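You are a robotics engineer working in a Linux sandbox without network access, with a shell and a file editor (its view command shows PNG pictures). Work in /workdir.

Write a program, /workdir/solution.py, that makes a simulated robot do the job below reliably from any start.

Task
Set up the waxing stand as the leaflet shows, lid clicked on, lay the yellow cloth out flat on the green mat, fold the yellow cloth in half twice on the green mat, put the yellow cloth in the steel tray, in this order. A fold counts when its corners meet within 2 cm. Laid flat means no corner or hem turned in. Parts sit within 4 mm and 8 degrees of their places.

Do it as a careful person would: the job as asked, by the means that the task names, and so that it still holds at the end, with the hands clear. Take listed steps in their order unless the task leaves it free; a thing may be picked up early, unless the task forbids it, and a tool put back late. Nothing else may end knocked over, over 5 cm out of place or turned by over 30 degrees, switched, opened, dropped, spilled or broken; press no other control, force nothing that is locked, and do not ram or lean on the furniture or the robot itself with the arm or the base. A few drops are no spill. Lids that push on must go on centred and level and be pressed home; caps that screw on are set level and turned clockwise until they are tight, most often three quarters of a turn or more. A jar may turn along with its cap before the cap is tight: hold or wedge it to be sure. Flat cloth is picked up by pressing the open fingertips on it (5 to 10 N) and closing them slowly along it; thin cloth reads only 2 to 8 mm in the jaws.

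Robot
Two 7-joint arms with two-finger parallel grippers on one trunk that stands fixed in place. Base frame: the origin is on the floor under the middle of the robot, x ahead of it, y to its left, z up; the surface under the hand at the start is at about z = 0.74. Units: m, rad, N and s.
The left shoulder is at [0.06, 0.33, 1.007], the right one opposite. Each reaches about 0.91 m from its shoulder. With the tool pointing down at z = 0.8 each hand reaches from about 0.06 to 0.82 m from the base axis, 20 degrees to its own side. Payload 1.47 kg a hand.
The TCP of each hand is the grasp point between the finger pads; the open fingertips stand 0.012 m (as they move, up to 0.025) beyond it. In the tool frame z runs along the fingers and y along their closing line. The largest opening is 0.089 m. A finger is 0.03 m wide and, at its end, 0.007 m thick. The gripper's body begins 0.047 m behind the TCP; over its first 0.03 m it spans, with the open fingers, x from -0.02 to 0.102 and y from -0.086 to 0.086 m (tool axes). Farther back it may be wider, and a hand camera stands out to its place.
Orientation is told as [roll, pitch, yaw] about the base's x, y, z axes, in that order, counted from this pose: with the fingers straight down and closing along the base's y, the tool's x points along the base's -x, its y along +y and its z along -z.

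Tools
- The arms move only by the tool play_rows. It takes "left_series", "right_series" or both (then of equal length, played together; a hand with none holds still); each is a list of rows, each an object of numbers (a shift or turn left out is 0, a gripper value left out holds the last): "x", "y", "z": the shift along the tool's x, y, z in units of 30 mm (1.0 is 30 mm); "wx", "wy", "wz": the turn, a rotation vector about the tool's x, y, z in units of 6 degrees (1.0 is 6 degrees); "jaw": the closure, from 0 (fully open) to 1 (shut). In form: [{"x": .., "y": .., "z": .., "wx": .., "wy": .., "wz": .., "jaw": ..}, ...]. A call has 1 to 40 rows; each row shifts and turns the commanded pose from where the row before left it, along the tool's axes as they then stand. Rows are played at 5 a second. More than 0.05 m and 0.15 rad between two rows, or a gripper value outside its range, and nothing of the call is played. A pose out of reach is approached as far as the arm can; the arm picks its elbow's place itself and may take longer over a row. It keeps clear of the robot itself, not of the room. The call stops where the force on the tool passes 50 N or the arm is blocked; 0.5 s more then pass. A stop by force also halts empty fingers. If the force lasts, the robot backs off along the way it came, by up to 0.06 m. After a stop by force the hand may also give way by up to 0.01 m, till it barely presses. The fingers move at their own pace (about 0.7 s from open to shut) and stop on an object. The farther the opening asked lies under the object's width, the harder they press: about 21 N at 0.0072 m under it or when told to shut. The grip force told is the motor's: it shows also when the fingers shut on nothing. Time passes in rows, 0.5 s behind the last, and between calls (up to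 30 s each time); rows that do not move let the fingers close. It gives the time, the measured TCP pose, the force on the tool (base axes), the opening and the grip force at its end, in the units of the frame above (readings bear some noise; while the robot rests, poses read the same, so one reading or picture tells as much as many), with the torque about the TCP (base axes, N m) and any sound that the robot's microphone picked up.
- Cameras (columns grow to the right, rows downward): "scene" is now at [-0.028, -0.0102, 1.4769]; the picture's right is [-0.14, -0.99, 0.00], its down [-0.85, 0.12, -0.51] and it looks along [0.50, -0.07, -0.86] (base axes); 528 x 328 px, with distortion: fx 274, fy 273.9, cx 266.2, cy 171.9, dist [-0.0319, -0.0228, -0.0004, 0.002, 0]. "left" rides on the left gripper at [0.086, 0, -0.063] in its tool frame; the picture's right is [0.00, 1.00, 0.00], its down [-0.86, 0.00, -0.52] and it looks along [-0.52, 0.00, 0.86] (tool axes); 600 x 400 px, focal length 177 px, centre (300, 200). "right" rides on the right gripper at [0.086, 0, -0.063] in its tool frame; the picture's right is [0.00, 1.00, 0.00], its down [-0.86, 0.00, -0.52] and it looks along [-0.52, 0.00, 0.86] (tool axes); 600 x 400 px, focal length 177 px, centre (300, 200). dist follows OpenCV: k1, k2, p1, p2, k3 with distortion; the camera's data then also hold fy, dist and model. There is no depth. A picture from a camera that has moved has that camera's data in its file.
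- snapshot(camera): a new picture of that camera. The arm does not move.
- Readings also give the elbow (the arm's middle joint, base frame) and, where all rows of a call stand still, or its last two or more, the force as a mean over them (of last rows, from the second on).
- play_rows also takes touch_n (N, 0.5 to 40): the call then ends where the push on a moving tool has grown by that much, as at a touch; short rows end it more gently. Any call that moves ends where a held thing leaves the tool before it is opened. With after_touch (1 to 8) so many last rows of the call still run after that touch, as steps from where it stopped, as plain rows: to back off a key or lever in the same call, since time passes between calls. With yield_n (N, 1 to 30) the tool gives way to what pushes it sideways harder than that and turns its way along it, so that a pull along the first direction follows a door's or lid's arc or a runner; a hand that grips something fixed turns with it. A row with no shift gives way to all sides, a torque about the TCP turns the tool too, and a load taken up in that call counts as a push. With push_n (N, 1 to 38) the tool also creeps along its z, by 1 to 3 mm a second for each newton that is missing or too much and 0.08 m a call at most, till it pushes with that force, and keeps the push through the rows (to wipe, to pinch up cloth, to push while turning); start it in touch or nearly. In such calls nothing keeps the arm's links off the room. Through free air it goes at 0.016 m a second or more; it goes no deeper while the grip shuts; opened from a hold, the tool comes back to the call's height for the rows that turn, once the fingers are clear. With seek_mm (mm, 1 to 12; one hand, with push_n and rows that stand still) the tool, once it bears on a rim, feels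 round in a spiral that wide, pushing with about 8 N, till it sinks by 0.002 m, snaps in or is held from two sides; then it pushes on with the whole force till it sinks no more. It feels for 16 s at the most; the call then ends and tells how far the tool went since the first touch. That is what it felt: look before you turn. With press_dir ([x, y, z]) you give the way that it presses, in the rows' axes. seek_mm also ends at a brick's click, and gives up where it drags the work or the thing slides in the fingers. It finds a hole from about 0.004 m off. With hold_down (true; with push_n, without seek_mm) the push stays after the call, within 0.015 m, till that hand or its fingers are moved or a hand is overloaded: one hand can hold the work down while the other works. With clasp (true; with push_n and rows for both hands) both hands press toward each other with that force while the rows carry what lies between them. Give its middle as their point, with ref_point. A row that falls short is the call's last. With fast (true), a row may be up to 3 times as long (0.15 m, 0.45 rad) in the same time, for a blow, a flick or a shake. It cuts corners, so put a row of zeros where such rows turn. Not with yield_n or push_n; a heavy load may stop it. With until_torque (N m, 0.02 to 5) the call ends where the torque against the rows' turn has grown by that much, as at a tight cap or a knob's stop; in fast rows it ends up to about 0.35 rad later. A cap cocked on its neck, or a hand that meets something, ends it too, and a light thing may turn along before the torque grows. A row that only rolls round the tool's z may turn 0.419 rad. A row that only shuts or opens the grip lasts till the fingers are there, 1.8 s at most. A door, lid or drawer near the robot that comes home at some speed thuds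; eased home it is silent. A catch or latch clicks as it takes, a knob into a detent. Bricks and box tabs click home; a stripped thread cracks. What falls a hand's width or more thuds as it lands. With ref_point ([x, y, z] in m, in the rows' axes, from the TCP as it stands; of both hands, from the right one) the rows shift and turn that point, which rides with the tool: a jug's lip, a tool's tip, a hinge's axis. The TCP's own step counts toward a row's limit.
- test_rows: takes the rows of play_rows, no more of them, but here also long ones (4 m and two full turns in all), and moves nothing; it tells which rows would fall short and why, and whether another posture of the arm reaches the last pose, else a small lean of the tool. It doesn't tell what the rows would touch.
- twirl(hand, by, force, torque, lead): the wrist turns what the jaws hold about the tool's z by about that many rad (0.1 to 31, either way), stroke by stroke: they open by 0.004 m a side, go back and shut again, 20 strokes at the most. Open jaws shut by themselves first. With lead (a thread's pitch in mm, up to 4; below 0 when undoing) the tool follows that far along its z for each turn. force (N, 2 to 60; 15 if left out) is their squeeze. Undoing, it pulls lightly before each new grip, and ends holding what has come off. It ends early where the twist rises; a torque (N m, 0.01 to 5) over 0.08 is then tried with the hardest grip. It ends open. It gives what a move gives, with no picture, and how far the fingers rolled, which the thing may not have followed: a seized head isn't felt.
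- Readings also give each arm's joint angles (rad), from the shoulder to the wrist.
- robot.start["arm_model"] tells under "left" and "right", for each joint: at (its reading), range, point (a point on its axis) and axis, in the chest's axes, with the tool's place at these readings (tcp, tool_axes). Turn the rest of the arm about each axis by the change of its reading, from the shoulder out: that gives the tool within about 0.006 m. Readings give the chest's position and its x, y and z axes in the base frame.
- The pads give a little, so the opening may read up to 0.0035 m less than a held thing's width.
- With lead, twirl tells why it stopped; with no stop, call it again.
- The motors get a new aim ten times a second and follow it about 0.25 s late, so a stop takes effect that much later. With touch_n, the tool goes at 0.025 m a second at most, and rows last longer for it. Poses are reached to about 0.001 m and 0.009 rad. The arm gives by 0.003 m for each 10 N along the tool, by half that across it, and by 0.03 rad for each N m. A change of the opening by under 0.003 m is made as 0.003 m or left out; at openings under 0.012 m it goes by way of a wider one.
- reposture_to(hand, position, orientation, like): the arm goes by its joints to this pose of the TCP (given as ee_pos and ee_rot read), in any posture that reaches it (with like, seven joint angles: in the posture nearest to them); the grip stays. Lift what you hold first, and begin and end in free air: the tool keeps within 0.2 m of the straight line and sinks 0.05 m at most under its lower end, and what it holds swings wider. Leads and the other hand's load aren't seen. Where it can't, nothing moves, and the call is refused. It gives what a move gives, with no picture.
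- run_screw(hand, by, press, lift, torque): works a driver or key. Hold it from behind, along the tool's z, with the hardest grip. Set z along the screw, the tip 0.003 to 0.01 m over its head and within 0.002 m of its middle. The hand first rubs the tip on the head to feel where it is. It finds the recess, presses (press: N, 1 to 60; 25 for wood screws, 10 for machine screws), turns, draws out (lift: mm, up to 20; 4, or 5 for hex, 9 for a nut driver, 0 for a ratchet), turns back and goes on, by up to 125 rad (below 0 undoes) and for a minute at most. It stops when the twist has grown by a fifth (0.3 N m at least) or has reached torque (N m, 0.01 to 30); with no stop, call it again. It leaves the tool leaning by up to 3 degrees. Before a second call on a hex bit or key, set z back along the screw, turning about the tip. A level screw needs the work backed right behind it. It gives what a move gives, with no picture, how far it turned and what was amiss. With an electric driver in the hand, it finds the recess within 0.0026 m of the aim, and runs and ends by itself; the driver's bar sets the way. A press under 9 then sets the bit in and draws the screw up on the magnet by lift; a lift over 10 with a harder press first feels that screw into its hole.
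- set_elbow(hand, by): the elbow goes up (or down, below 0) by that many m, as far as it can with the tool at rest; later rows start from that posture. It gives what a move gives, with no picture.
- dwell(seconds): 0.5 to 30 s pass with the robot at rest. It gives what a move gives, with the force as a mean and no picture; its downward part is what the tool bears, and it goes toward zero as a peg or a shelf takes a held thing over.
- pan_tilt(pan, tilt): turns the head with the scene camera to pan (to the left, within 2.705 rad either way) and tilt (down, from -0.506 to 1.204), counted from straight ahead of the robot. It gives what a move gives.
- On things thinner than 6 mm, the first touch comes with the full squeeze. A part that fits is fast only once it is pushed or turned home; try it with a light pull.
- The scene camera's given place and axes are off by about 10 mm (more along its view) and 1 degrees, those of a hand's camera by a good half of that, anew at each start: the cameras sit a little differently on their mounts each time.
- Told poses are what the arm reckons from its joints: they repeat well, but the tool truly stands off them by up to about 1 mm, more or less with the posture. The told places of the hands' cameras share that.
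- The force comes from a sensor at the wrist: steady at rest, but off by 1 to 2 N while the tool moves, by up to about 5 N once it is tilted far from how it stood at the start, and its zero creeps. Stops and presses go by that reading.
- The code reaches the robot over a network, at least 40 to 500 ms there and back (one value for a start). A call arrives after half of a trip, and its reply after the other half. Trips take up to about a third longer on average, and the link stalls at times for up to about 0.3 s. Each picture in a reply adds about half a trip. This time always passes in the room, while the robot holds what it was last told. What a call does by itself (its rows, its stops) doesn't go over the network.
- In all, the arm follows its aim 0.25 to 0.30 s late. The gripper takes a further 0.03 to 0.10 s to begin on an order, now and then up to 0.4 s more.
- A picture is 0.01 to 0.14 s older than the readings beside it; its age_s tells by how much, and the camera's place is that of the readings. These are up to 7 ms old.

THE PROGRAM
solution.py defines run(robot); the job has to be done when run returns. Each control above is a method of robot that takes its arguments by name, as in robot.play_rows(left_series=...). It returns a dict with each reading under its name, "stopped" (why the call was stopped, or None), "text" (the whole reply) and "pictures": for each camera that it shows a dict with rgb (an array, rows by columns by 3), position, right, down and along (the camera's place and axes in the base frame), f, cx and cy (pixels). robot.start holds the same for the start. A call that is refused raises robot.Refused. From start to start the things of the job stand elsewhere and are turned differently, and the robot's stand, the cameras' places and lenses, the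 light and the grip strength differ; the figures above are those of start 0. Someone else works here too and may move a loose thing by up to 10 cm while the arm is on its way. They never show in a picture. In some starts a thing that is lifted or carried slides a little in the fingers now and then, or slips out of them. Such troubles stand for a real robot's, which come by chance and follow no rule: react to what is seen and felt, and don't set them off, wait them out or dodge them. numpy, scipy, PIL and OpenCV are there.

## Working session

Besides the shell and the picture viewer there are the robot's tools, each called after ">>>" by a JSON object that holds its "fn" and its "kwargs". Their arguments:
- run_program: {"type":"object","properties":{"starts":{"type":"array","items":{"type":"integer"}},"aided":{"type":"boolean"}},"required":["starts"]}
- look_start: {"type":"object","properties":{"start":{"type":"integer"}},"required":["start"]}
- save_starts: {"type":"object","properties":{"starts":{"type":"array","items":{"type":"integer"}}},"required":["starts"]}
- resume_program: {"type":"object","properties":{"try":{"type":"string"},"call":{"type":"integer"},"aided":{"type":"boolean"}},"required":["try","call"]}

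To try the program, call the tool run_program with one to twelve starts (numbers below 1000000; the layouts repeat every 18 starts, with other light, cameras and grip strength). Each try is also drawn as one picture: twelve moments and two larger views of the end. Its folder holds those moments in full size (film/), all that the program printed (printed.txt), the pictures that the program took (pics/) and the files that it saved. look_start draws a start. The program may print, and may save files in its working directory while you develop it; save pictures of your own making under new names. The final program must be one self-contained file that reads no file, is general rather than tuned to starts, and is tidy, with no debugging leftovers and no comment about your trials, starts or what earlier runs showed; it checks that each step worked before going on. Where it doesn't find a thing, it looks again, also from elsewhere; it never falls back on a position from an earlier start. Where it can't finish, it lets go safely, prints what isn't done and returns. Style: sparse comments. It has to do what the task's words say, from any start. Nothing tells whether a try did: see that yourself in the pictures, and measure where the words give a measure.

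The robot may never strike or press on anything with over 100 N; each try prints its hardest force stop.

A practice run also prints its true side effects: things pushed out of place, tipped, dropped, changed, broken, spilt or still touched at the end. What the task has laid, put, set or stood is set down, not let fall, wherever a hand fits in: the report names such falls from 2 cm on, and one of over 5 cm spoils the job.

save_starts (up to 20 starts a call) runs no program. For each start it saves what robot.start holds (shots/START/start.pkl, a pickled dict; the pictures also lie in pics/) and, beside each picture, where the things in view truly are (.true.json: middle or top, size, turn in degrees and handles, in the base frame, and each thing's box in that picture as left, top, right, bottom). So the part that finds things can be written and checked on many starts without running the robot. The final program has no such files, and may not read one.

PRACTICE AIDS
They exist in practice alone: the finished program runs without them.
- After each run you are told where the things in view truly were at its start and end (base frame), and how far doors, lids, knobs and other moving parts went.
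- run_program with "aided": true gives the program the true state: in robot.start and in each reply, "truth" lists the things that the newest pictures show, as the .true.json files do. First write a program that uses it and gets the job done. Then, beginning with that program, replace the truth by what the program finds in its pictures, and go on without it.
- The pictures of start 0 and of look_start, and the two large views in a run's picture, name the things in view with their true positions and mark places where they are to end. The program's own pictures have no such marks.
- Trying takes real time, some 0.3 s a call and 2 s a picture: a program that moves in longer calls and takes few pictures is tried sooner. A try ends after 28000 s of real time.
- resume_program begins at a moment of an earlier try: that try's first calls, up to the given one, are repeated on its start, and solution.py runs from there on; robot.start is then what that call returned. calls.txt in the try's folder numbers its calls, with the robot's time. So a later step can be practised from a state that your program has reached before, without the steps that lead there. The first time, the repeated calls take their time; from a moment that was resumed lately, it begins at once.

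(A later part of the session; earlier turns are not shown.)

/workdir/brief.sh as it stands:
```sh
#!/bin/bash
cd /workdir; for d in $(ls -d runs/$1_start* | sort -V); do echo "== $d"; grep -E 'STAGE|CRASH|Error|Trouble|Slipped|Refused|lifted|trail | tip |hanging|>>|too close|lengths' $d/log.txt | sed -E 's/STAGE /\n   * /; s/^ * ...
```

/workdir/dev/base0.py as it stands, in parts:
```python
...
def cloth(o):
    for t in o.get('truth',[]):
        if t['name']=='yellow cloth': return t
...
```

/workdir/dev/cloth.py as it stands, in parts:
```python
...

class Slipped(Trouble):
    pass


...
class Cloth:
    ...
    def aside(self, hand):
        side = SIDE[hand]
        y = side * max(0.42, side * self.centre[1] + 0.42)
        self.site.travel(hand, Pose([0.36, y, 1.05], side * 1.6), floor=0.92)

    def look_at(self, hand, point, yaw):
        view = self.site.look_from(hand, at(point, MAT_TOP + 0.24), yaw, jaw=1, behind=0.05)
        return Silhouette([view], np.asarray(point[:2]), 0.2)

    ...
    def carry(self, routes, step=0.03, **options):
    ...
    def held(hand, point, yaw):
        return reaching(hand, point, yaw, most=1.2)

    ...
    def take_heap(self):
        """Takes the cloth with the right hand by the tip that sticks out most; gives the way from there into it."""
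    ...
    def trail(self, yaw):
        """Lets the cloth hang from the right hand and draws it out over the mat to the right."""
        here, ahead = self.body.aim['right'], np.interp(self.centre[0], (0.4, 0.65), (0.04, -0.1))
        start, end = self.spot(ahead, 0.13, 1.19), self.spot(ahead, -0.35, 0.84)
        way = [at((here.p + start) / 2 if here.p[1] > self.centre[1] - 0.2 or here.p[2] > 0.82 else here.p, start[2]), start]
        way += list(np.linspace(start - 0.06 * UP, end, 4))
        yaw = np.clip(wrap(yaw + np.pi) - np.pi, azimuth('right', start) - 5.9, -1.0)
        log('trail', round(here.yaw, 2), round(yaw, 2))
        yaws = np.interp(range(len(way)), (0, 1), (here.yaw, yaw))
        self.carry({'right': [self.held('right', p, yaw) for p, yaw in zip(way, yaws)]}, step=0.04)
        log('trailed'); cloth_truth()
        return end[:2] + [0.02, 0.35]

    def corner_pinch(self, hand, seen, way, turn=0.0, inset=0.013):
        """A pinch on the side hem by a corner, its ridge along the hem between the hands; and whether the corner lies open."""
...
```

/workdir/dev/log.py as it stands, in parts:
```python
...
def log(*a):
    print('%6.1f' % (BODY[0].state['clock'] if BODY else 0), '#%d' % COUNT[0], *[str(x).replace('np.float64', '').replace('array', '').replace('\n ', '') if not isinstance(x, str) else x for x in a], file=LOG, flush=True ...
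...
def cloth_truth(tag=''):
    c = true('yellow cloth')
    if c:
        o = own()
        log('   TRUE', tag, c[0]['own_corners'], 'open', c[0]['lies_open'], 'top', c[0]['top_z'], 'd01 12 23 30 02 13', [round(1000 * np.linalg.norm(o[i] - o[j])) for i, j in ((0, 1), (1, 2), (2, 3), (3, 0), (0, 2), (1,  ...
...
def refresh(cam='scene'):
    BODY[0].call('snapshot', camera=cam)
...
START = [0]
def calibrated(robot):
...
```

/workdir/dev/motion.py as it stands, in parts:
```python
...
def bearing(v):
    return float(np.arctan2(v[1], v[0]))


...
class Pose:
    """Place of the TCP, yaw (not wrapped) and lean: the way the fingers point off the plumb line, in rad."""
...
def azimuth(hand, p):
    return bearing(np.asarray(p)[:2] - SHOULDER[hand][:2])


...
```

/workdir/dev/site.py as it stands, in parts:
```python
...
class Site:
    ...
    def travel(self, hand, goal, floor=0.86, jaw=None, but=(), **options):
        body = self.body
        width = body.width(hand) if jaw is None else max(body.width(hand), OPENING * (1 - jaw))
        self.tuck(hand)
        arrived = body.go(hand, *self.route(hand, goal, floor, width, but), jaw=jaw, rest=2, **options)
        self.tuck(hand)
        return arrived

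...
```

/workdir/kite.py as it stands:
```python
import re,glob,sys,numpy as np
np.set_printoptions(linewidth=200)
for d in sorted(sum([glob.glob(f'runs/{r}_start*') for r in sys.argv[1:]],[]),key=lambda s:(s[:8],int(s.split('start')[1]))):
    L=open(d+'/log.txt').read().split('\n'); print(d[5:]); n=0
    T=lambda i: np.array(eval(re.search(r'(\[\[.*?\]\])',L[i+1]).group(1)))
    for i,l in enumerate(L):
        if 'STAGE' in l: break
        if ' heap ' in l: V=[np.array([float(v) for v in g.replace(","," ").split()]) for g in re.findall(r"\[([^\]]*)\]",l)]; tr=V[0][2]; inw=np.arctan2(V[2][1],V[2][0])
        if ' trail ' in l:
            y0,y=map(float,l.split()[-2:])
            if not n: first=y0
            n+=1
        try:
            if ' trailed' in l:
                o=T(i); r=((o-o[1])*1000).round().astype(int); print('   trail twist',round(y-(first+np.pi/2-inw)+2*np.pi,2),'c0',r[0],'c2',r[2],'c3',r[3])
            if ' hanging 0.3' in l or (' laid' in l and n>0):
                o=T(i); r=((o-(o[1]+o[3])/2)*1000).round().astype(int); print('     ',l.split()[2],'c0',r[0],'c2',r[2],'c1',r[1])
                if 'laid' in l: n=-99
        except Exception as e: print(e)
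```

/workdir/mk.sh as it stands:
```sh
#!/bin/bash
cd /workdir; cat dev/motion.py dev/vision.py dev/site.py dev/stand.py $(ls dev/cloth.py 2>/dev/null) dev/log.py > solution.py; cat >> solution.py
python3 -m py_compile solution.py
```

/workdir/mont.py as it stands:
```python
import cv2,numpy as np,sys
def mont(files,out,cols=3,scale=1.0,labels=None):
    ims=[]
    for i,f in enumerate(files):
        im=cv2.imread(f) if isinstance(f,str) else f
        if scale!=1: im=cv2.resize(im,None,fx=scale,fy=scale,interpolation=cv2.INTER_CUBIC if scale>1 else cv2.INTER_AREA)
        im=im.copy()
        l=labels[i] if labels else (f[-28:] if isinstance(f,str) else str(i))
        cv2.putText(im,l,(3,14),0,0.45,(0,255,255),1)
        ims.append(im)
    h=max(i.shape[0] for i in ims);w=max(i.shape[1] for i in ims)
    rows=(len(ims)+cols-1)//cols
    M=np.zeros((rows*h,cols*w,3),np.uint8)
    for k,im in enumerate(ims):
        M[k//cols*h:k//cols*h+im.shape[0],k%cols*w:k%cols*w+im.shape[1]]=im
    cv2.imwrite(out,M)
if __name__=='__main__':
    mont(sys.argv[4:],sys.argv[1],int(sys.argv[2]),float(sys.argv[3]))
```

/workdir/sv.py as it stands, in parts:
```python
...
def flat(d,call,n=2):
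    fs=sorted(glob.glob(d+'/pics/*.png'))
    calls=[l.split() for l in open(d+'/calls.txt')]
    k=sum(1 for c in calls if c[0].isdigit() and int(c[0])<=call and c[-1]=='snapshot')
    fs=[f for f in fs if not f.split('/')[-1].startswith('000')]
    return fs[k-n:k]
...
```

View /workdir/v/a.png

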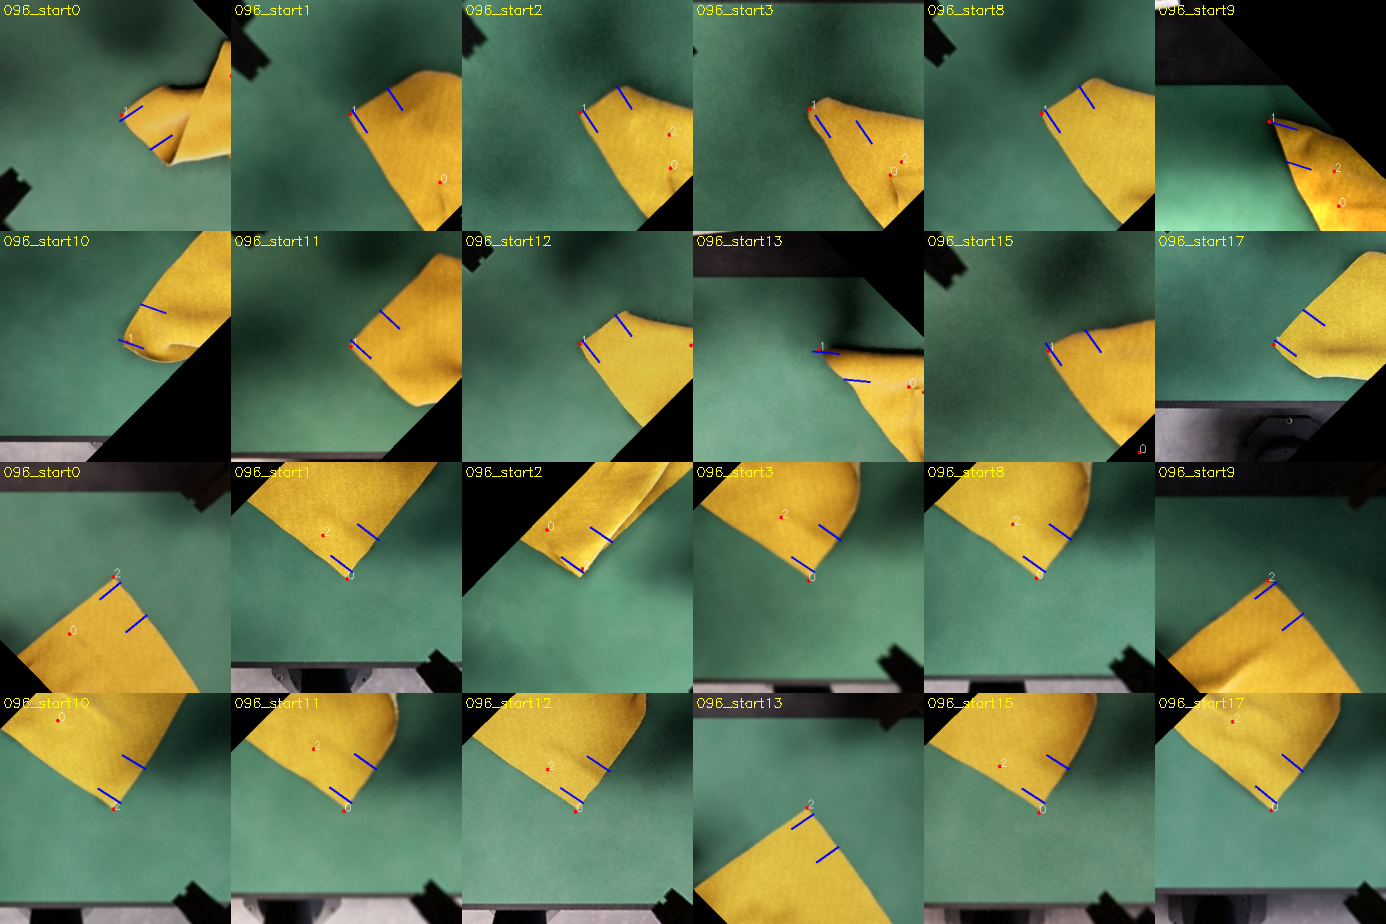

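```bash
cd /workdir && python3 tv.py 4 0.8 0.15 heap 0 096_{1,9,10,15}; cp v/a.png v/b0.png; for k in 1 2 3; do python3 tv.py 4 0.8 0.15 tip $k 096_{3,9,10,15}; cp v/a.png v/b$k.png; done; python3 -c "
import cv2,numpy as np
cv2.imwrite('v/a.png',np.vstack([cv2.imread('v/b%d.png'%k) for k in range(4)]))"; grep -h ' heap ' runs/096_start*/log.txt | cut -c1-200; sed -i "s/if 'STAGE' in l: break/if 'STAGE open' in l: break/" kite.py; python3 kite.py 096
```

```text
  21.9 #10 heap [ 0.3992 -0.4326 -0.474 ] [ 0.5601 -0.4151] [-0.9368 -0.3498] [ 0.5245 -0.4283] 0.0005065374003440093 True
  30.0 #12 heap [ 0.5517 -0.3216  0.3823] [ 0.6416 -0.1896] [-0.3405 -0.9403] [ 0.6287 -0.2253] -0.0016900682145479795 True
  24.2 #10 heap [ 0.4654 -0.3663 -0.0069] [ 0.602  -0.2821] [-0.6901 -0.7238] [ 0.5758 -0.3096] 0.0010069366851691852 True
  29.4 #12 heap [ 0.6116 -0.424   0.4212] [ 0.6996 -0.2878] [-0.2972 -0.9548] [ 0.6883 -0.3241] 0.001864357230378727 True
  24.9 #11 heap [ 0.594  -0.4272  0.6158] [ 0.6505 -0.2765] [-0.121  -0.9927] [ 0.6459 -0.3142] -0.0013425375777780107 True
  22.4 #9 heap [ 0.383  -0.5848 -0.3572] [ 0.54   -0.5488] [-0.8829 -0.4696] [ 0.5065 -0.5667] 0.00030783614581869623 True
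  25.2 #10 heap [ 0.648  -0.3566 -0.1626] [ 0.7965 -0.2911] [-0.7927 -0.6096] [ 0.7664 -0.3142] 0.000960877539034441 True
  22.9 #10 heap [ 0.6616 -0.4056  0.2655] [ 0.7683 -0.2842] [-0.4408 -0.8976] [ 0.7516 -0.3183] 0.0007269884442534791 True
  23.4 #10 heap [ 0.5609 -0.3154  0.3045] [ 0.6641 -0.1897] [-0.437  -0.8994] [ 0.6475 -0.2239] 0.0010712572041666063 True
  23.0 #9 heap [ 0.4527 -0.2593  0.1098] [ 0.5811 -0.1605] [-0.595  -0.8037] [ 0.5585 -0.1911] 0.003652405619493121 True
  23.4 #10 heap [ 0.5324 -0.3666  0.3045] [ 0.6382 -0.2451] [-0.429  -0.9033] [ 0.6219 -0.2795] 0.0024780494462968566 True
  20.3 #9 heap [ 0.4171 -0.4627 -0.1237] [ 0.5633 -0.3937] [-0.7684 -0.64  ] [ 0.5341 -0.4181] 0.001538599554615147 True
096_start0
   trail twist 0.96 c0 [  29 -132   27] c2 [  44 -124    1] c3 [  49 -356   52]
      hanging c0 [  17   27 -102] c2 [  19  -16 -169] c1 [-12 190  -6]
      laid c0 [111  23 -27] c2 [175 -27 -27] c1 [-13 189  -4]
096_start1
   trail twist 1.3 c0 [ -77 -102    0] c2 [-114 -127    0] c3 [ -41 -366   46]
      hanging c0 [-102  -19 -153] c2 [  -4  -12 -174] c1 [ -9 183   6]
      laid c0 [-211  -36  -37] c2 [-162  -10  -38] c1 [ -8 184   6]
096_start2
   trail twist 1.65 c0 [ -63 -102    2] c2 [ -25 -101    0] c3 [ -19 -330   47]
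   trail twist 1.8 c0 [ -60 -106    2] c2 [-28 -95  -1] c3 [ -21 -325   45]
   trail twist 0.8 c0 [ -21 -107    2] c2 [ -26 -112   -2] c3 [ -10 -374   39]
      hanging c0 [-30  61 -57] c2 [  16    8 -142] c1 [ -7 207   4]
      laid c0 [-96  54 -23] c2 [-140   14  -24] c1 [ -3 204   5]
096_start3
   trail twist 0.94 c0 [-75 -91   5] c2 [ -60 -104   -1] c3 [ -50 -340   48]
   trail twist 1.79 c0 [ -87 -133    0] c2 [  23 -108    0] c3 [  23 -333   47]
   trail twist 0.79 c0 [-128 -120   -1] c2 [ -33 -122   -2] c3 [ -28 -365   47]
   trail twist 1.3 c0 [-121 -127   -1] c2 [ -20 -124   -1] c3 [  -4 -347   47]
      hanging c0 [-103  -23 -143] c2 [  -3   -1 -151] c1 [-22 180  -6]
      laid c0 [-214  -38  -37] c2 [-143   -8  -40] c1 [-20 176 -10]
096_start8
   trail twist 1.3 c0 [-165 -115   35] c2 [ -74 -137    0] c3 [ -50 -371   39]
      hanging c0 [-104   -8 -120] c2 [  25   -5 -148] c1 [ -1 202   6]
      laid c0 [-202  -29  -14] c2 [-141   -2  -28] c1 [  3 196   5]
096_start9
   trail twist 1.66 c0 [-95 -78  -6] c2 [-56 -73 -16] c3 [ -61 -303   29]
   trail twist 1.81 c0 [-100  -85   -2] c2 [-55 -78  -4] c3 [ -53 -305   43]
   trail twist 0.81 c0 [-80 -97  -1] c2 [ -48 -102   -4] c3 [ -48 -350   44]
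   trail twist 1.32 c0 [-95 -91  -6] c2 [-67 -93  -8] c3 [ -57 -328   39]
      hanging c0 [-73  69 -11] c2 [  17  -20 -167] c1 [-19 192   1]
      laid c0 [-60  67 -26] c2 [176 -34 -31] c1 [-17 192   2]
096_start10
   trail twist 0.95 c0 [  59 -124  -20] c2 [  28 -134  -21] c3 [  55 -367   16]
   trail twist 1.8 c0 [ 159 -148    7] c2 [ 163 -109    8] c3 [ 153 -316   53]
   trail twist 0.8 c0 [  87 -129    0] c2 [  83 -121   -1] c3 [  83 -377   37]
   trail twist 1.31 c0 [  94 -115  -10] c2 [  96 -103   -9] c3 [  99 -351   27]
      hanging c0 [ 16   1 -96] c2 [  -6  -26 -162] c1 [-24 188 -11]
      laid c0 [-99  15 -17] c2 [-199  -48  -17] c1 [-18 194  -7]
096_start11
   trail twist 1.3 c0 [ -78 -138    5] c2 [   3 -132    0] c3 [  33 -377   46]
      hanging c0 [-112  -18 -136] c2 [  18   -5 -157] c1 [-21 191  -1]
      laid c0 [-216  -38  -27] c2 [-145   -4  -36] c1 [-18 190  -3]
096_start12
   trail twist 1.65 c0 [-107 -134   -2] c2 [  -2 -125    1] c3 [   7 -329   43]
   trail twist 1.8 c0 [ -77 -139   -4] c2 [  20 -105   -5] c3 [  32 -325   41]
      hanging c0 [-119  -22 -112] c2 [  14  -11 -160] c1 [-15 176   3]
      laid c0 [-214  -40  -20] c2 [-166   -8  -26] c1 [-17 178   5]
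096_start13
   trail twist 0.95 c0 [ -41 -102    2] c2 [ -47 -119  -14] c3 [ -37 -360   30]
   trail twist 1.8 c0 [  24 -131   -7] c2 [ 128 -107  -16] c3 [ 104 -327   34]
   trail twist 0.8 c0 [ -84 -158   18] c2 [  38 -132   -3] c3 [  22 -371   43]
      hanging c0 [ -90  -15 -123] c2 [  11  -16 -178] c1 [-12 194   8]
      laid c0 [ 38 -16 -39] c2 [180 -37 -38] c1 [-11 198   7]
096_start15
   trail twist 1.3 c0 [-115 -103   37] c2 [ -93 -144    1] c3 [ -24 -359   42]
   trail twist 1.8 c0 [-114 -129    0] c2 [ -14 -131   14] c3 [   5 -328   51]
   trail twist 0.8 c0 [-108 -121   -2] c2 [ -18 -133    4] c3 [ -11 -361   53]
      hanging c0 [-113  -12 -133] c2 [  13    1 -146] c1 [-12 190  -4]
      laid c0 [-202  -38  -25] c2 [-150    6  -34] c1 [-13 192  -5]
096_start17
   trail twist 1.66 c0 [ -71 -149   12] c2 [  30 -146    0] c3 [  48 -354   51]
      hanging c0 [-103  -41 -140] c2 [  27   -2 -136] c1 [-15 182  -9]
      laid c0 [-226  -38  -25] c2 [-125    6  -25] c1 [ -8 180  -8]
```

View /workdir/v/a.png

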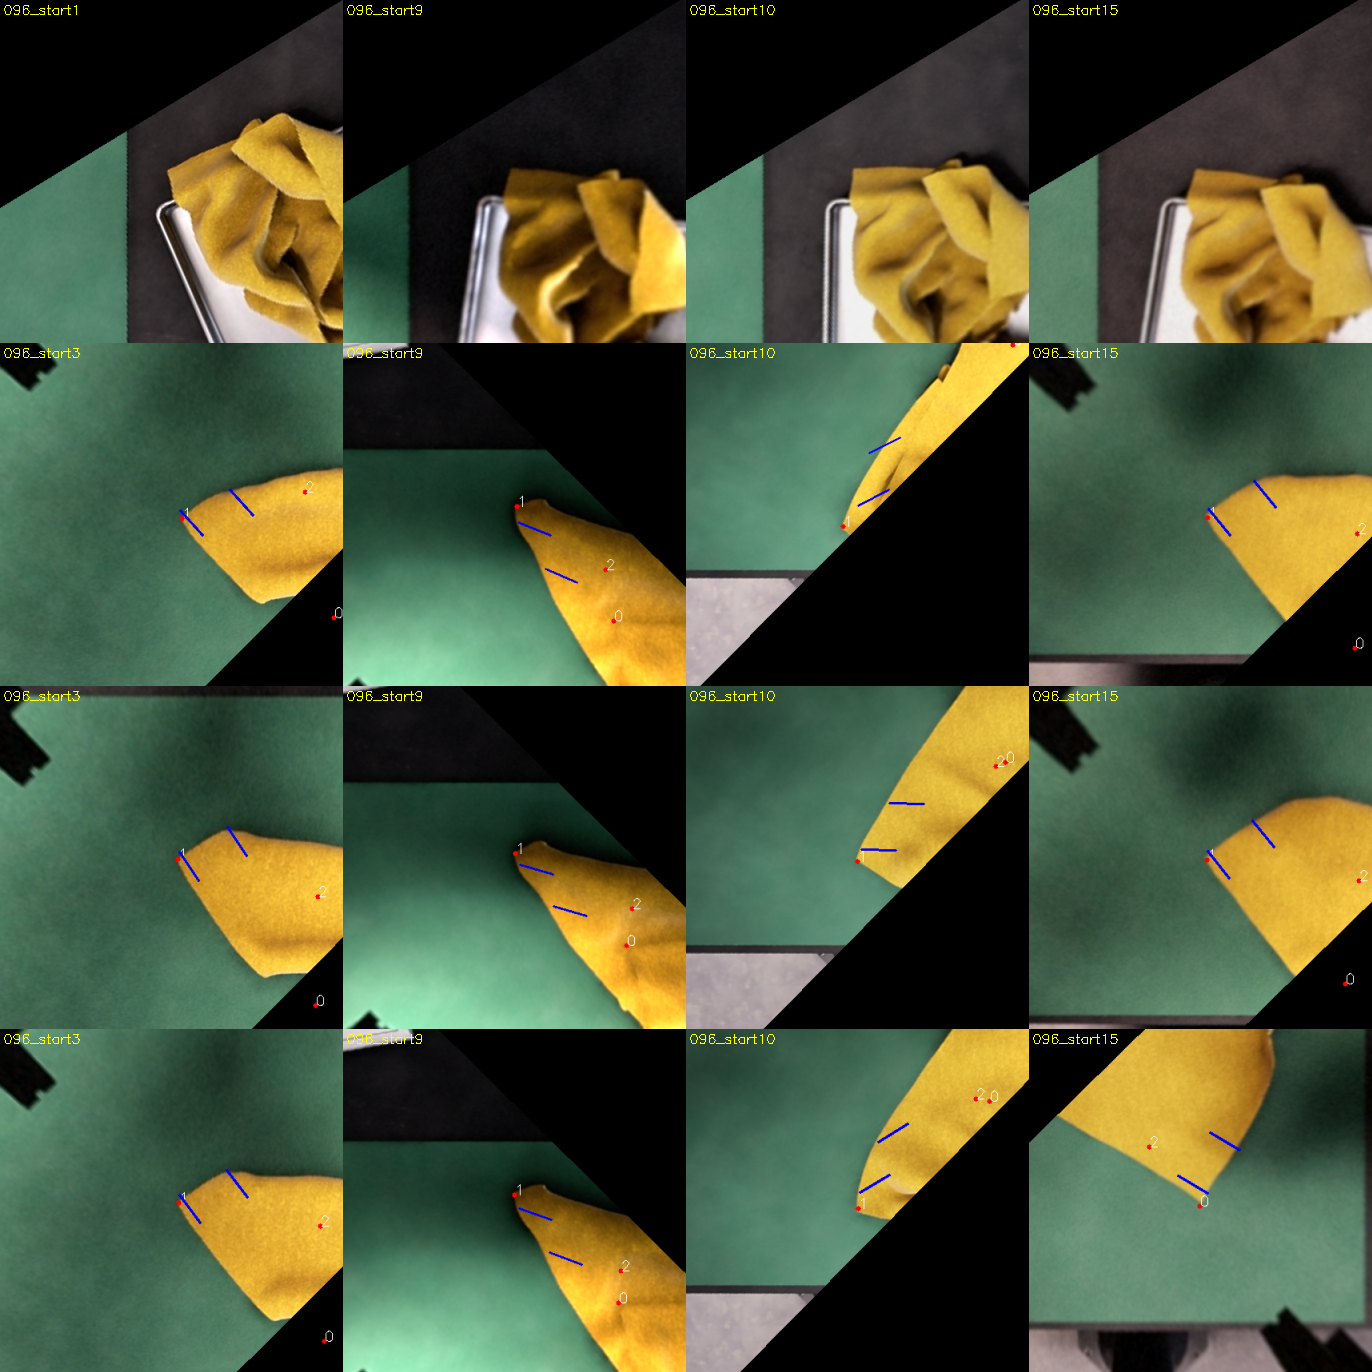

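```bash
cd /workdir && cp dev/cloth.py dev/cloth_v6.py && python3 - <<'E'
s=open('dev/cloth.py').read()
s=s.replace("azimuth('right', start) - 5.9, -1.0)","azimuth('right', start) - 5.9, azimuth('right', end) - 0.25)")
s=s.replace("""        self.carry({'right': [self.held('right', p, yaw) for p, yaw in zip(way, yaws)]}, step=0.04)
""","""        poses = [self.held('right', p, yaw) for p, yaw in zip(way, yaws)]
        self.carry({'right': poses[:2]}, step=0.04)
        if HOOK: HOOK.pop()(self)
        self.carry({'right': poses[2:]}, step=0.04)
""")
s=s.replace("class Slipped","HOOK = []\nclass Slipped")
open('dev/cloth.py','w').write(s)
E
cat > dev/run_tail.py <<'E'
@guarded
def run(robot):
    b,site,c=calibrated(robot)
    k=[0,1,2,3,8,9,10,11,12,13,15,17].index(START[0])
    P=np.pi
    seq=[[1.4+P,0.8+P,1.4],[1.4,1.4+P,1.4],[2.0+P,1.4+P,0.8],[2.2,1.4,1.4+P]][k%4]
    c.aside('left')
    inward=c.take_heap()
    base=b.aim['right'].yaw+np.pi/2-bearing(inward)
    def peek(c):
        p=b.aim['right'].p
        site.travel('left',Pose([p[0],p[1]+0.2,0.95],np.pi/2,(0,-1.0)),floor=0.95)
        refresh('left'); log('peek',p[:2]); cloth_truth()
        c.aside('left')
    HOOK.append(peek)
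    for twist in seq:
        tail=c.trail(base+twist)
        seen=c.look_at('left',tail,np.pi/2)
        if seen: c.corner_pinch('left',seen,[0,1],0)
        c.aside('left')
E
./mk.sh < dev/run_tail.py
```

```text
(no output)
```

>>> {"fn": "run_program", "kwargs": {"starts": [0,1,2,3,8,9,10,11,12,13,15,17], "aided": true}}

```text
start 0: the program ran to its end; ended at 110 s after 48 calls; force stops 0; side effects: wax cloth is still touched; picture: runs/097_start0/film.png
truly, at the start (base frame, m): wax pot middle [0.537, 0.386, 0.769], turned -16.0 degrees; felt dauber middle [0.383, 0.382, 0.777], turned -5.0 degrees; billet rest middle [0.43, 0.245, 0.767], turned 23.0 degrees; billet rest middle [0.6, 0.287, 0.767], turned -104.0 degrees; sample billet middle [0.55, 0.465, 0.752], turned 175.0 degrees; pot lid middle [0.51, 0.237, 0.748], turned -161.0 degrees; yellow cloth middle [0.429, -0.445, 0.763], its own corners [[0.423, -0.402, 0.745], [0.339, -0.497, 0.774], [0.42, -0.467, 0.774], [0.565, -0.412, 0.741]], 28% lying open; green mat top [0.435, -0.055, 0.743], turned -90.0 degrees; wax tray top [0.403, -0.431, 0.744], turned -117.0 degrees; steel tray middle [0.403, -0.431, 0.752], turned -117.0 degrees; leaflet middle [0.789, 0.153, 0.873], turned -90.0 degrees
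truly, at the end (base frame, m): wax pot middle [0.537, 0.386, 0.769], turned -16.0 degrees; felt dauber middle [0.383, 0.382, 0.777], turned -5.0 degrees; billet rest middle [0.43, 0.245, 0.767], turned 23.0 degrees; billet rest middle [0.6, 0.287, 0.767], turned -104.0 degrees; sample billet middle [0.55, 0.465, 0.752], turned 175.0 degrees; pot lid middle [0.51, 0.237, 0.748], turned -161.0 degrees; yellow cloth middle [0.463, -0.262, 0.769], its own corners [[0.34, -0.211, 0.744], [0.522, -0.076, 0.744], [0.476, -0.182, 0.748], [0.505, -0.41, 0.797]], 39% lying open; green mat top [0.435, -0.055, 0.743], turned -90.0 degrees; wax tray top [0.403, -0.431, 0.744], turned -117.0 degrees; steel tray middle [0.403, -0.431, 0.752], turned -117.0 degrees

start 1: the program ran to its end; ended at 126 s after 47 calls; force stops 0; side effects: wax cloth is still touched; picture: runs/097_start1/film.png
truly, at the start (base frame, m): wax pot middle [0.611, 0.297, 0.769], turned 100.0 degrees; felt dauber middle [0.787, 0.364, 0.777], turned -57.0 degrees; billet rest middle [0.67, 0.366, 0.767], turned 3.0 degrees; billet rest middle [0.548, 0.354, 0.767], turned 21.0 degrees; sample billet middle [0.752, 0.532, 0.752], turned 158.0 degrees; pot lid middle [0.632, 0.469, 0.748], turned 85.0 degrees; yellow cloth middle [0.579, -0.31, 0.763], its own corners [[0.543, -0.287, 0.745], [0.561, -0.412, 0.774], [0.59, -0.331, 0.774], [0.642, -0.185, 0.741]], 28% lying open; green mat top [0.585, 0.045, 0.743], turned -90.0 degrees; steel tray middle [0.551, -0.322, 0.752], turned -67.0 degrees
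truly, at the end (base frame, m): wax pot middle [0.611, 0.297, 0.769], turned 100.0 degrees; felt dauber middle [0.787, 0.364, 0.777], turned -57.0 degrees; billet rest middle [0.67, 0.366, 0.767], turned 3.0 degrees; billet rest middle [0.548, 0.354, 0.767], turned 21.0 degrees; sample billet middle [0.752, 0.532, 0.752], turned 158.0 degrees; pot lid middle [0.632, 0.469, 0.748], turned 85.0 degrees; yellow cloth middle [0.514, -0.161, 0.765], its own corners [[0.372, -0.115, 0.759], [0.602, 0.025, 0.748], [0.529, -0.123, 0.745], [0.548, -0.326, 0.785]], 42% lying open; green mat top [0.585, 0.045, 0.743], turned -90.0 degrees; wax tray top [0.551, -0.322, 0.744], turned -67.0 degrees; steel tray middle [0.551, -0.322, 0.752], turned -67.0 degrees

start 2: the program ran to its end; ended at 112 s after 48 calls; force stops 0; side effects: wax cloth is still touched; picture: runs/097_start2/film.png
truly, at the start (base frame, m): wax pot middle [0.701, 0.365, 0.769], turned 83.0 degrees; felt dauber middle [0.529, 0.352, 0.777], turned 49.0 degrees; billet rest middle [0.607, 0.37, 0.767], turned 159.0 degrees; billet rest middle [0.496, 0.576, 0.767], turned -34.0 degrees; sample billet middle [0.61, 0.521, 0.752], turned -78.0 degrees; pot lid middle [0.716, 0.48, 0.748], turned 97.0 degrees; yellow cloth middle [0.589, -0.305, 0.763], its own corners [[0.555, -0.279, 0.745], [0.562, -0.406, 0.774], [0.598, -0.327, 0.775], [0.662, -0.186, 0.741]], 28% lying open; green mat top [0.535, 0.045, 0.743], turned -90.0 degrees; steel tray middle [0.56, -0.314, 0.752], turned -72.0 degrees
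truly, at the end (base frame, m): wax pot middle [0.701, 0.365, 0.769], turned 83.0 degrees; felt dauber middle [0.529, 0.352, 0.777], turned 49.0 degrees; billet rest middle [0.607, 0.37, 0.767], turned 159.0 degrees; billet rest middle [0.496, 0.576, 0.767], turned -34.0 degrees; sample billet middle [0.61, 0.521, 0.752], turned -78.0 degrees; pot lid middle [0.716, 0.48, 0.748], turned 97.0 degrees; yellow cloth middle [0.494, -0.149, 0.767], its own corners [[0.586, -0.082, 0.744], [0.455, 0.043, 0.744], [0.501, -0.079, 0.744], [0.507, -0.341, 0.785]], 38% lying open; green mat top [0.535, 0.045, 0.743], turned -90.0 degrees; wax tray top [0.56, -0.314, 0.744], turned -72.0 degrees; steel tray middle [0.56, -0.314, 0.752], turned -72.0 degrees

start 3: the program ran to its end; ended at 119 s after 44 calls; force stops 0; side effects: wax cloth is still touched; picture: runs/097_start3/film.png
truly, at the start (base frame, m): wax pot middle [0.668, 0.324, 0.769], turned -151.0 degrees; felt dauber middle [0.482, 0.424, 0.777], turned -149.0 degrees; billet rest middle [0.518, 0.512, 0.767], turned -102.0 degrees; billet rest middle [0.57, 0.411, 0.767], turned -175.0 degrees; sample billet middle [0.655, 0.567, 0.752], turned -101.0 degrees; pot lid middle [0.642, 0.42, 0.748], turned -179.0 degrees; yellow cloth middle [0.484, -0.259, 0.763], its own corners [[0.457, -0.226, 0.745], [0.436, -0.351, 0.774], [0.489, -0.282, 0.774], [0.582, -0.158, 0.741]], 28% lying open; green mat top [0.485, 0.095, 0.743], turned -90.0 degrees; wax tray top [0.454, -0.261, 0.744], turned -84.0 degrees; steel tray middle [0.454, -0.261, 0.752], turned -84.0 degrees; leaflet middle [0.832, 0.356, 0.873], turned -86.0 degrees
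truly, at the end (base frame, m): wax pot middle [0.668, 0.324, 0.769], turned -151.0 degrees; felt dauber middle [0.482, 0.424, 0.777], turned -149.0 degrees; billet rest middle [0.518, 0.512, 0.767], turned -102.0 degrees; billet rest middle [0.57, 0.411, 0.767], turned -175.0 degrees; sample billet middle [0.655, 0.567, 0.752], turned -101.0 degrees; pot lid middle [0.642, 0.42, 0.748], turned -179.0 degrees; yellow cloth middle [0.487, -0.135, 0.767], its own corners [[0.493, -0.086, 0.744], [0.427, 0.047, 0.744], [0.551, -0.026, 0.748], [0.453, -0.259, 0.782]], 40% lying open; green mat top [0.485, 0.095, 0.743], turned -90.0 degrees; wax tray top [0.454, -0.261, 0.744], turned -84.0 degrees; steel tray middle [0.454, -0.261, 0.752], turned -84.0 degrees

start 8: the program ran to its end; ended at 111 s after 46 calls; force stops 0; side effects: wax cloth is still touched; picture: runs/097_start8/film.png
truly, at the start (base frame, m): wax pot middle [0.471, 0.232, 0.769], turned -89.0 degrees; felt dauber middle [0.387, 0.569, 0.777], turned -8.0 degrees; billet rest middle [0.611, 0.266, 0.767], turned -148.0 degrees; billet rest middle [0.477, 0.403, 0.767], turned 87.0 degrees; sample billet middle [0.57, 0.505, 0.752], turned 125.0 degrees; pot lid middle [0.507, 0.325, 0.748], turned -149.0 degrees; yellow cloth middle [0.564, -0.359, 0.763], its own corners [[0.53, -0.333, 0.745], [0.536, -0.46, 0.774], [0.573, -0.382, 0.775], [0.639, -0.241, 0.741]], 28% lying open; green mat top [0.485, -0.005, 0.743], turned -90.0 degrees; wax tray top [0.535, -0.368, 0.744], turned -72.0 degrees; steel tray middle [0.535, -0.368, 0.752], turned -72.0 degrees
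truly, at the end (base frame, m): wax pot middle [0.471, 0.232, 0.769], turned -89.0 degrees; felt dauber middle [0.387, 0.569, 0.777], turned -8.0 degrees; billet rest middle [0.611, 0.266, 0.767], turned -148.0 degrees; billet rest middle [0.477, 0.403, 0.767], turned 87.0 degrees; sample billet middle [0.57, 0.505, 0.752], turned 125.0 degrees; pot lid middle [0.507, 0.325, 0.748], turned -149.0 degrees; yellow cloth middle [0.484, -0.215, 0.765], its own corners [[0.347, -0.174, 0.744], [0.579, -0.029, 0.744], [0.435, -0.158, 0.744], [0.49, -0.385, 0.78]], 44% lying open; green mat top [0.485, -0.005, 0.743], turned -90.0 degrees; wax tray top [0.535, -0.368, 0.744], turned -72.0 degrees; steel tray middle [0.535, -0.368, 0.752], turned -72.0 degrees

start 9: the program ran to its end; ended at 109 s after 44 calls; force stops 0; side effects: wax cloth is still touched; picture: runs/097_start9/film.png
truly, at the start (base frame, m): wax pot middle [0.485, 0.148, 0.769], turned -152.0 degrees; felt dauber middle [0.293, 0.392, 0.777], turned 164.0 degrees; billet rest middle [0.426, 0.244, 0.767], turned 126.0 degrees; billet rest middle [0.558, 0.216, 0.767], turned 167.0 degrees; sample billet middle [0.392, 0.393, 0.752], turned 78.0 degrees; pot lid middle [0.371, 0.15, 0.748], turned 165.0 degrees; yellow cloth middle [0.448, -0.466, 0.763], its own corners [[0.429, -0.427, 0.745], [0.38, -0.544, 0.774], [0.447, -0.49, 0.774], [0.566, -0.39, 0.741]], 28% lying open; green mat top [0.385, -0.105, 0.743], turned -90.0 degrees; leaflet middle [0.729, 0.172, 0.873], turned -80.0 degrees; steel tray middle [0.418, -0.461, 0.752], turned -98.0 degrees
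truly, at the end (base frame, m): wax pot middle [0.485, 0.148, 0.769], turned -152.0 degrees; felt dauber middle [0.293, 0.392, 0.777], turned 164.0 degrees; billet rest middle [0.426, 0.244, 0.767], turned 126.0 degrees; billet rest middle [0.558, 0.216, 0.767], turned 167.0 degrees; sample billet middle [0.392, 0.393, 0.752], turned 78.0 degrees; pot lid middle [0.371, 0.15, 0.748], turned 165.0 degrees; yellow cloth middle [0.435, -0.321, 0.765], its own corners [[0.403, -0.271, 0.744], [0.424, -0.128, 0.744], [0.5, -0.222, 0.751], [0.485, -0.457, 0.795]], 38% lying open; green mat top [0.385, -0.105, 0.743], turned -90.0 degrees; wax tray top [0.418, -0.461, 0.744], turned -98.0 degrees; steel tray middle [0.418, -0.461, 0.752], turned -98.0 degrees

start 10: the program ran to its end; ended at 112 s after 45 calls; force stops 0; side effects: wax cloth is still touched; picture: runs/097_start10/film.png
truly, at the start (base frame, m): wax pot middle [0.689, 0.415, 0.769], turned -100.0 degrees; felt dauber middle [0.52, 0.531, 0.777], turned 131.0 degrees; billet rest middle [0.529, 0.301, 0.767], turned -112.0 degrees; billet rest middle [0.659, 0.318, 0.767], turned -106.0 degrees; sample billet middle [0.657, 0.25, 0.752], turned 3.0 degrees; pot lid middle [0.588, 0.406, 0.748], turned 67.0 degrees; yellow cloth middle [0.496, -0.368, 0.763], its own corners [[0.472, -0.333, 0.745], [0.438, -0.454, 0.774], [0.498, -0.392, 0.774], [0.604, -0.28, 0.741]], 28% lying open; green mat top [0.535, -0.005, 0.743], turned -90.0 degrees; steel tray middle [0.466, -0.368, 0.752], turned -91.0 degrees
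truly, at the end (base frame, m): wax pot middle [0.689, 0.415, 0.769], turned -100.0 degrees; felt dauber middle [0.52, 0.531, 0.777], turned 131.0 degrees; billet rest middle [0.529, 0.301, 0.767], turned -112.0 degrees; billet rest middle [0.659, 0.318, 0.767], turned -106.0 degrees; sample billet middle [0.657, 0.25, 0.752], turned 3.0 degrees; pot lid middle [0.588, 0.406, 0.748], turned 67.0 degrees; yellow cloth middle [0.489, -0.202, 0.765], its own corners [[0.529, -0.122, 0.765], [0.537, -0.014, 0.744], [0.532, -0.135, 0.744], [0.514, -0.395, 0.788]], 33% lying open; green mat top [0.535, -0.005, 0.743], turned -90.0 degrees; wax tray top [0.466, -0.368, 0.744], turned -91.0 degrees; steel tray middle [0.466, -0.368, 0.752], turned -91.0 degrees

start 11: the program ran to its end; ended at 127 s after 47 calls; force stops 0; side effects: wax cloth is still touched; picture: runs/097_start11/film.png
truly, at the start (base frame, m): wax pot middle [0.614, 0.203, 0.769], turned -5.0 degrees; felt dauber middle [0.618, 0.379, 0.777], turned 164.0 degrees; billet rest middle [0.637, 0.287, 0.767], turned -31.0 degrees; billet rest middle [0.711, 0.268, 0.767], turned 129.0 degrees; sample billet middle [0.748, 0.431, 0.752], turned -36.0 degrees; pot lid middle [0.711, 0.193, 0.748], turned 0.0 degrees; yellow cloth middle [0.639, -0.41, 0.763], its own corners [[0.602, -0.388, 0.745], [0.623, -0.513, 0.774], [0.651, -0.431, 0.774], [0.699, -0.283, 0.741]], 28% lying open; green mat top [0.585, -0.055, 0.743], turned -90.0 degrees; steel tray middle [0.612, -0.422, 0.752], turned -66.0 degrees
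truly, at the end (base frame, m): wax pot middle [0.614, 0.203, 0.769], turned -5.0 degrees; felt dauber middle [0.618, 0.379, 0.777], turned 164.0 degrees; billet rest middle [0.637, 0.287, 0.767], turned -31.0 degrees; billet rest middle [0.711, 0.268, 0.767], turned 129.0 degrees; sample billet middle [0.748, 0.431, 0.752], turned -36.0 degrees; pot lid middle [0.711, 0.193, 0.748], turned 0.0 degrees; yellow cloth middle [0.541, -0.278, 0.763], its own corners [[0.492, -0.222, 0.744], [0.597, -0.092, 0.749], [0.548, -0.18, 0.76], [0.491, -0.401, 0.78]], 41% lying open; green mat top [0.585, -0.055, 0.743], turned -90.0 degrees; wax tray top [0.612, -0.422, 0.744], turned -66.0 degrees; steel tray middle [0.612, -0.422, 0.752], turned -66.0 degrees

start 12: the program ran to its end; ended at 108 s after 47 calls; force stops 0; side effects: wax cloth is still touched; picture: runs/097_start12/film.png
truly, at the start (base frame, m): wax pot middle [0.582, 0.282, 0.769], turned 9.0 degrees; felt dauber middle [0.607, 0.411, 0.777], turned -156.0 degrees; billet rest middle [0.574, 0.196, 0.767], turned 105.0 degrees; billet rest middle [0.786, 0.067, 0.767], turned 92.0 degrees; sample billet middle [0.707, 0.271, 0.752], turned -21.0 degrees; pot lid middle [0.728, 0.413, 0.748], turned -49.0 degrees; yellow cloth middle [0.616, -0.408, 0.763], its own corners [[0.575, -0.395, 0.745], [0.622, -0.512, 0.774], [0.632, -0.426, 0.775], [0.647, -0.272, 0.741]], 28% lying open; green mat top [0.535, -0.055, 0.743], turned -90.0 degrees; wax tray top [0.592, -0.426, 0.744], turned -53.0 degrees; steel tray middle [0.592, -0.426, 0.752], turned -53.0 degrees
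truly, at the end (base frame, m): wax pot middle [0.582, 0.282, 0.769], turned 9.0 degrees; felt dauber middle [0.607, 0.411, 0.777], turned -156.0 degrees; billet rest middle [0.574, 0.196, 0.767], turned 105.0 degrees; billet rest middle [0.786, 0.067, 0.767], turned 92.0 degrees; sample billet middle [0.707, 0.271, 0.752], turned -21.0 degrees; pot lid middle [0.728, 0.413, 0.748], turned -49.0 degrees; yellow cloth middle [0.495, -0.262, 0.767], its own corners [[0.417, -0.215, 0.744], [0.494, -0.062, 0.744], [0.484, -0.215, 0.754], [0.512, -0.422, 0.777]], 35% lying open; green mat top [0.535, -0.055, 0.743], turned -90.0 degrees; wax tray top [0.592, -0.426, 0.744], turned -53.0 degrees; steel tray middle [0.592, -0.426, 0.752], turned -53.0 degrees

start 13: the program ran to its end; ended at 112 s after 44 calls; force stops 0; side effects: wax cloth is still touched; picture: runs/097_start13/film.png
truly, at the start (base frame, m): wax pot middle [0.39, 0.065, 0.769], turned 144.0 degrees; felt dauber middle [0.352, 0.239, 0.777], turned 171.0 degrees; billet rest middle [0.474, 0.129, 0.767], turned 16.0 degrees; billet rest middle [0.513, 0.044, 0.767], turned 92.0 degrees; sample billet middle [0.462, 0.292, 0.752], turned -26.0 degrees; pot lid middle [0.39, 0.167, 0.748], turned 93.0 degrees; yellow cloth middle [0.413, -0.595, 0.763], its own corners [[0.402, -0.554, 0.745], [0.33, -0.658, 0.774], [0.407, -0.618, 0.774], [0.544, -0.546, 0.741]], 28% lying open; green mat top [0.385, -0.205, 0.743], turned -90.0 degrees; wax tray top [0.385, -0.585, 0.744], turned -110.0 degrees; steel tray middle [0.385, -0.585, 0.752], turned -110.0 degrees; leaflet middle [0.706, 0.082, 0.873], turned -84.0 degrees
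truly, at the end (base frame, m): wax pot middle [0.39, 0.065, 0.769], turned 144.0 degrees; felt dauber middle [0.352, 0.239, 0.777], turned 171.0 degrees; billet rest middle [0.474, 0.129, 0.767], turned 16.0 degrees; billet rest middle [0.513, 0.044, 0.767], turned 92.0 degrees; sample billet middle [0.462, 0.292, 0.752], turned -26.0 degrees; pot lid middle [0.39, 0.167, 0.748], turned 93.0 degrees; yellow cloth middle [0.442, -0.413, 0.764], its own corners [[0.436, -0.332, 0.748], [0.522, -0.236, 0.745], [0.469, -0.332, 0.744], [0.479, -0.562, 0.795]], 35% lying open; green mat top [0.385, -0.205, 0.743], turned -90.0 degrees; wax tray top [0.385, -0.585, 0.744], turned -110.0 degrees; steel tray middle [0.385, -0.585, 0.752], turned -110.0 degrees

start 15: the program ran to its end; ended at 117 s after 45 calls; force stops 0; side effects: wax cloth is still touched; picture: runs/097_start15/film.png
truly, at the start (base frame, m): wax pot middle [0.618, 0.297, 0.769], turned -79.0 degrees; felt dauber middle [0.806, 0.278, 0.777], turned -155.0 degrees; billet rest middle [0.751, 0.431, 0.767], turned -137.0 degrees; billet rest middle [0.618, 0.213, 0.767], turned -84.0 degrees; sample billet middle [0.627, 0.474, 0.752], turned 157.0 degrees; pot lid middle [0.714, 0.281, 0.748], turned 77.0 degrees; yellow cloth middle [0.678, -0.36, 0.763], its own corners [[0.659, -0.321, 0.745], [0.608, -0.437, 0.774], [0.676, -0.383, 0.774], [0.797, -0.286, 0.741]], 28% lying open; green mat top [0.635, -0.005, 0.743], turned -90.0 degrees; wax tray top [0.648, -0.355, 0.744], turned -99.0 degrees
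truly, at the end (base frame, m): wax pot middle [0.618, 0.297, 0.769], turned -79.0 degrees; felt dauber middle [0.806, 0.278, 0.777], turned -155.0 degrees; billet rest middle [0.751, 0.431, 0.767], turned -137.0 degrees; billet rest middle [0.618, 0.213, 0.767], turned -84.0 degrees; sample billet middle [0.627, 0.474, 0.752], turned 157.0 degrees; pot lid middle [0.714, 0.281, 0.748], turned 77.0 degrees; yellow cloth middle [0.533, -0.203, 0.765], its own corners [[0.613, -0.137, 0.768], [0.556, -0.006, 0.744], [0.459, -0.153, 0.744], [0.558, -0.389, 0.791]], 39% lying open; green mat top [0.635, -0.005, 0.743], turned -90.0 degrees; wax tray top [0.648, -0.355, 0.744], turned -99.0 degrees; steel tray middle [0.648, -0.355, 0.752], turned -99.0 degrees

start 17: the program ran to its end; ended at 116 s after 47 calls; force stops 0; side effects: wax cloth is still touched; picture: runs/097_start17/film.png
truly, at the start (base frame, m): wax pot middle [0.663, 0.2, 0.769], turned -87.0 degrees; felt dauber middle [0.683, 0.424, 0.777], turned 177.0 degrees; billet rest middle [0.796, 0.21, 0.767], turned 28.0 degrees; billet rest middle [0.88, 0.437, 0.767], turned -88.0 degrees; sample billet middle [0.722, 0.504, 0.752], turned 179.0 degrees; pot lid middle [0.678, 0.349, 0.748], turned 13.0 degrees; yellow cloth middle [0.692, -0.397, 0.763], its own corners [[0.659, -0.37, 0.745], [0.662, -0.496, 0.774], [0.7, -0.42, 0.775], [0.769, -0.28, 0.741]], 28% lying open; green mat top [0.685, -0.055, 0.743], turned -90.0 degrees; wax tray top [0.663, -0.405, 0.744], turned -74.0 degrees
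truly, at the end (base frame, m): wax pot middle [0.663, 0.2, 0.769], turned -87.0 degrees; felt dauber middle [0.683, 0.424, 0.777], turned 177.0 degrees; billet rest middle [0.796, 0.21, 0.767], turned 28.0 degrees; billet rest middle [0.88, 0.437, 0.767], turned -88.0 degrees; sample billet middle [0.722, 0.504, 0.752], turned 179.0 degrees; pot lid middle [0.678, 0.349, 0.748], turned 13.0 degrees; yellow cloth middle [0.58, -0.284, 0.764], its own corners [[0.634, -0.228, 0.745], [0.535, -0.1, 0.754], [0.618, -0.177, 0.75], [0.538, -0.405, 0.785]], 46% lying open; green mat top [0.685, -0.055, 0.743], turned -90.0 degrees; steel tray middle [0.663, -0.405, 0.752], turned -74.0 degrees
```

```bash
cd /workdir; ./brief.sh 097 | tr -d '\n' | sed 's/== runs./\n/g; s/#[0-9]* //g' ; echo; cat > pk.py <<'E'
import sys,glob,cv2,re,numpy as np
from mont import mont
from sv import *
ims=[];names=[]
for d in sorted(glob.glob(f'runs/{sys.argv[1]}_start*'),key=lambda s:int(s.split('start')[1])):
    l=[l for l in open(d+'/log.txt') if ' peek ' in l][0]
    f=flat(d,int(l.split()[1][1:]),1)[0]
    im=cv2.imread(f)[:330,190:410].astype(float); ims.append(np.clip(im*220/np.percentile(im,97),0,255).astype(np.uint8)); names.append(d[9:])
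mont(ims,'v/a.png',6,1.0,names)
E
python3 pk.py 097; cp v/a.png v/p.png; for k in 0 1 2; do python3 tv.py 12 0.3 0.135 tip $k 097; cp v/a.png v/b$k.png; done; python3 -c "
import cv2,numpy as np
A=[cv2.imread('v/p.png')]+[cv2.imread('v/b%d.png'%k) for k in range(3)]
w=max(a.shape[1] for a in A)
cv2.imwrite('v/a.png',np.vstack([np.pad(a,((0,0),(0,w-a.shape[1]),(0,0))) for a in A]))"
```

```text
097_start0lifted [21];trail -3.62 -1.0;tip True [120 88];trail -1.0 -1.6;tip True [112 128];trail -1.6 -4.14;tip True [128 72];
097_start1lifted [21];trail -2.76 -4.15;tip True [60 148];trail -4.15 -1.01;tip True [120 112];trail -1.01 -4.15;tip True [64 140];
097_start2lifted [2];trail -2.84 -0.39;tip False [8 8];trail -0.39 -0.99;tip False [8 8];trail -0.99 -4.73;tip True [112 100];
097_start3lifted [2];trail -3.07 -3.37;tip True [136 80];trail -3.37 -4.17;tip True [148 96];trail -4.17 -1.03;tip True [136 108];
097_start8lifted [21];trail -2.84 -0.99;tip True [128 148];trail -0.99 -1.59;tip True [124 136];trail -1.59 -4.14;tip True [72 136];
097_start9lifted [2];trail -3.26 -4.14;tip False [84 68];trail -4.14 -0.99;tip True [124 120];trail -0.99 -4.14;tip True [116 136];
097_start10lifted [2];trail -3.15 -0.39;tip True [128 148];trail -0.39 -0.99;tip True [120 104];trail -0.99 -4.73;tip True [76 128];
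097_start11lifted [21];trail -2.71 -3.35;tip False [104 96];trail -3.35 -4.15;tip True [80 132];trail -4.15 -1.01;tip True [116 148];
097_start12lifted [19];trail -2.53 -1.0;tip True [92 124];trail -1.0 -1.6;tip True [88 104];trail -1.6 -4.15;tip False [132 80];
097_start13lifted [2];trail -3.5 -4.17;tip False [12 8];trail -4.17 -1.03;tip True [92 136];trail -1.03 -4.17;tip False [8 8];
097_start15lifted [2];trail -3.3 -0.38;tip True [116 148];trail -0.38 -0.98;tip True [128 136];trail -0.98 -4.73;tip True [96 128];
097_start17lifted [2];trail -2.88 -3.35;tip True [120 64];trail -3.35 -4.15;tip True [148 84];trail -4.15 -1.01;tip True [148 124];
```

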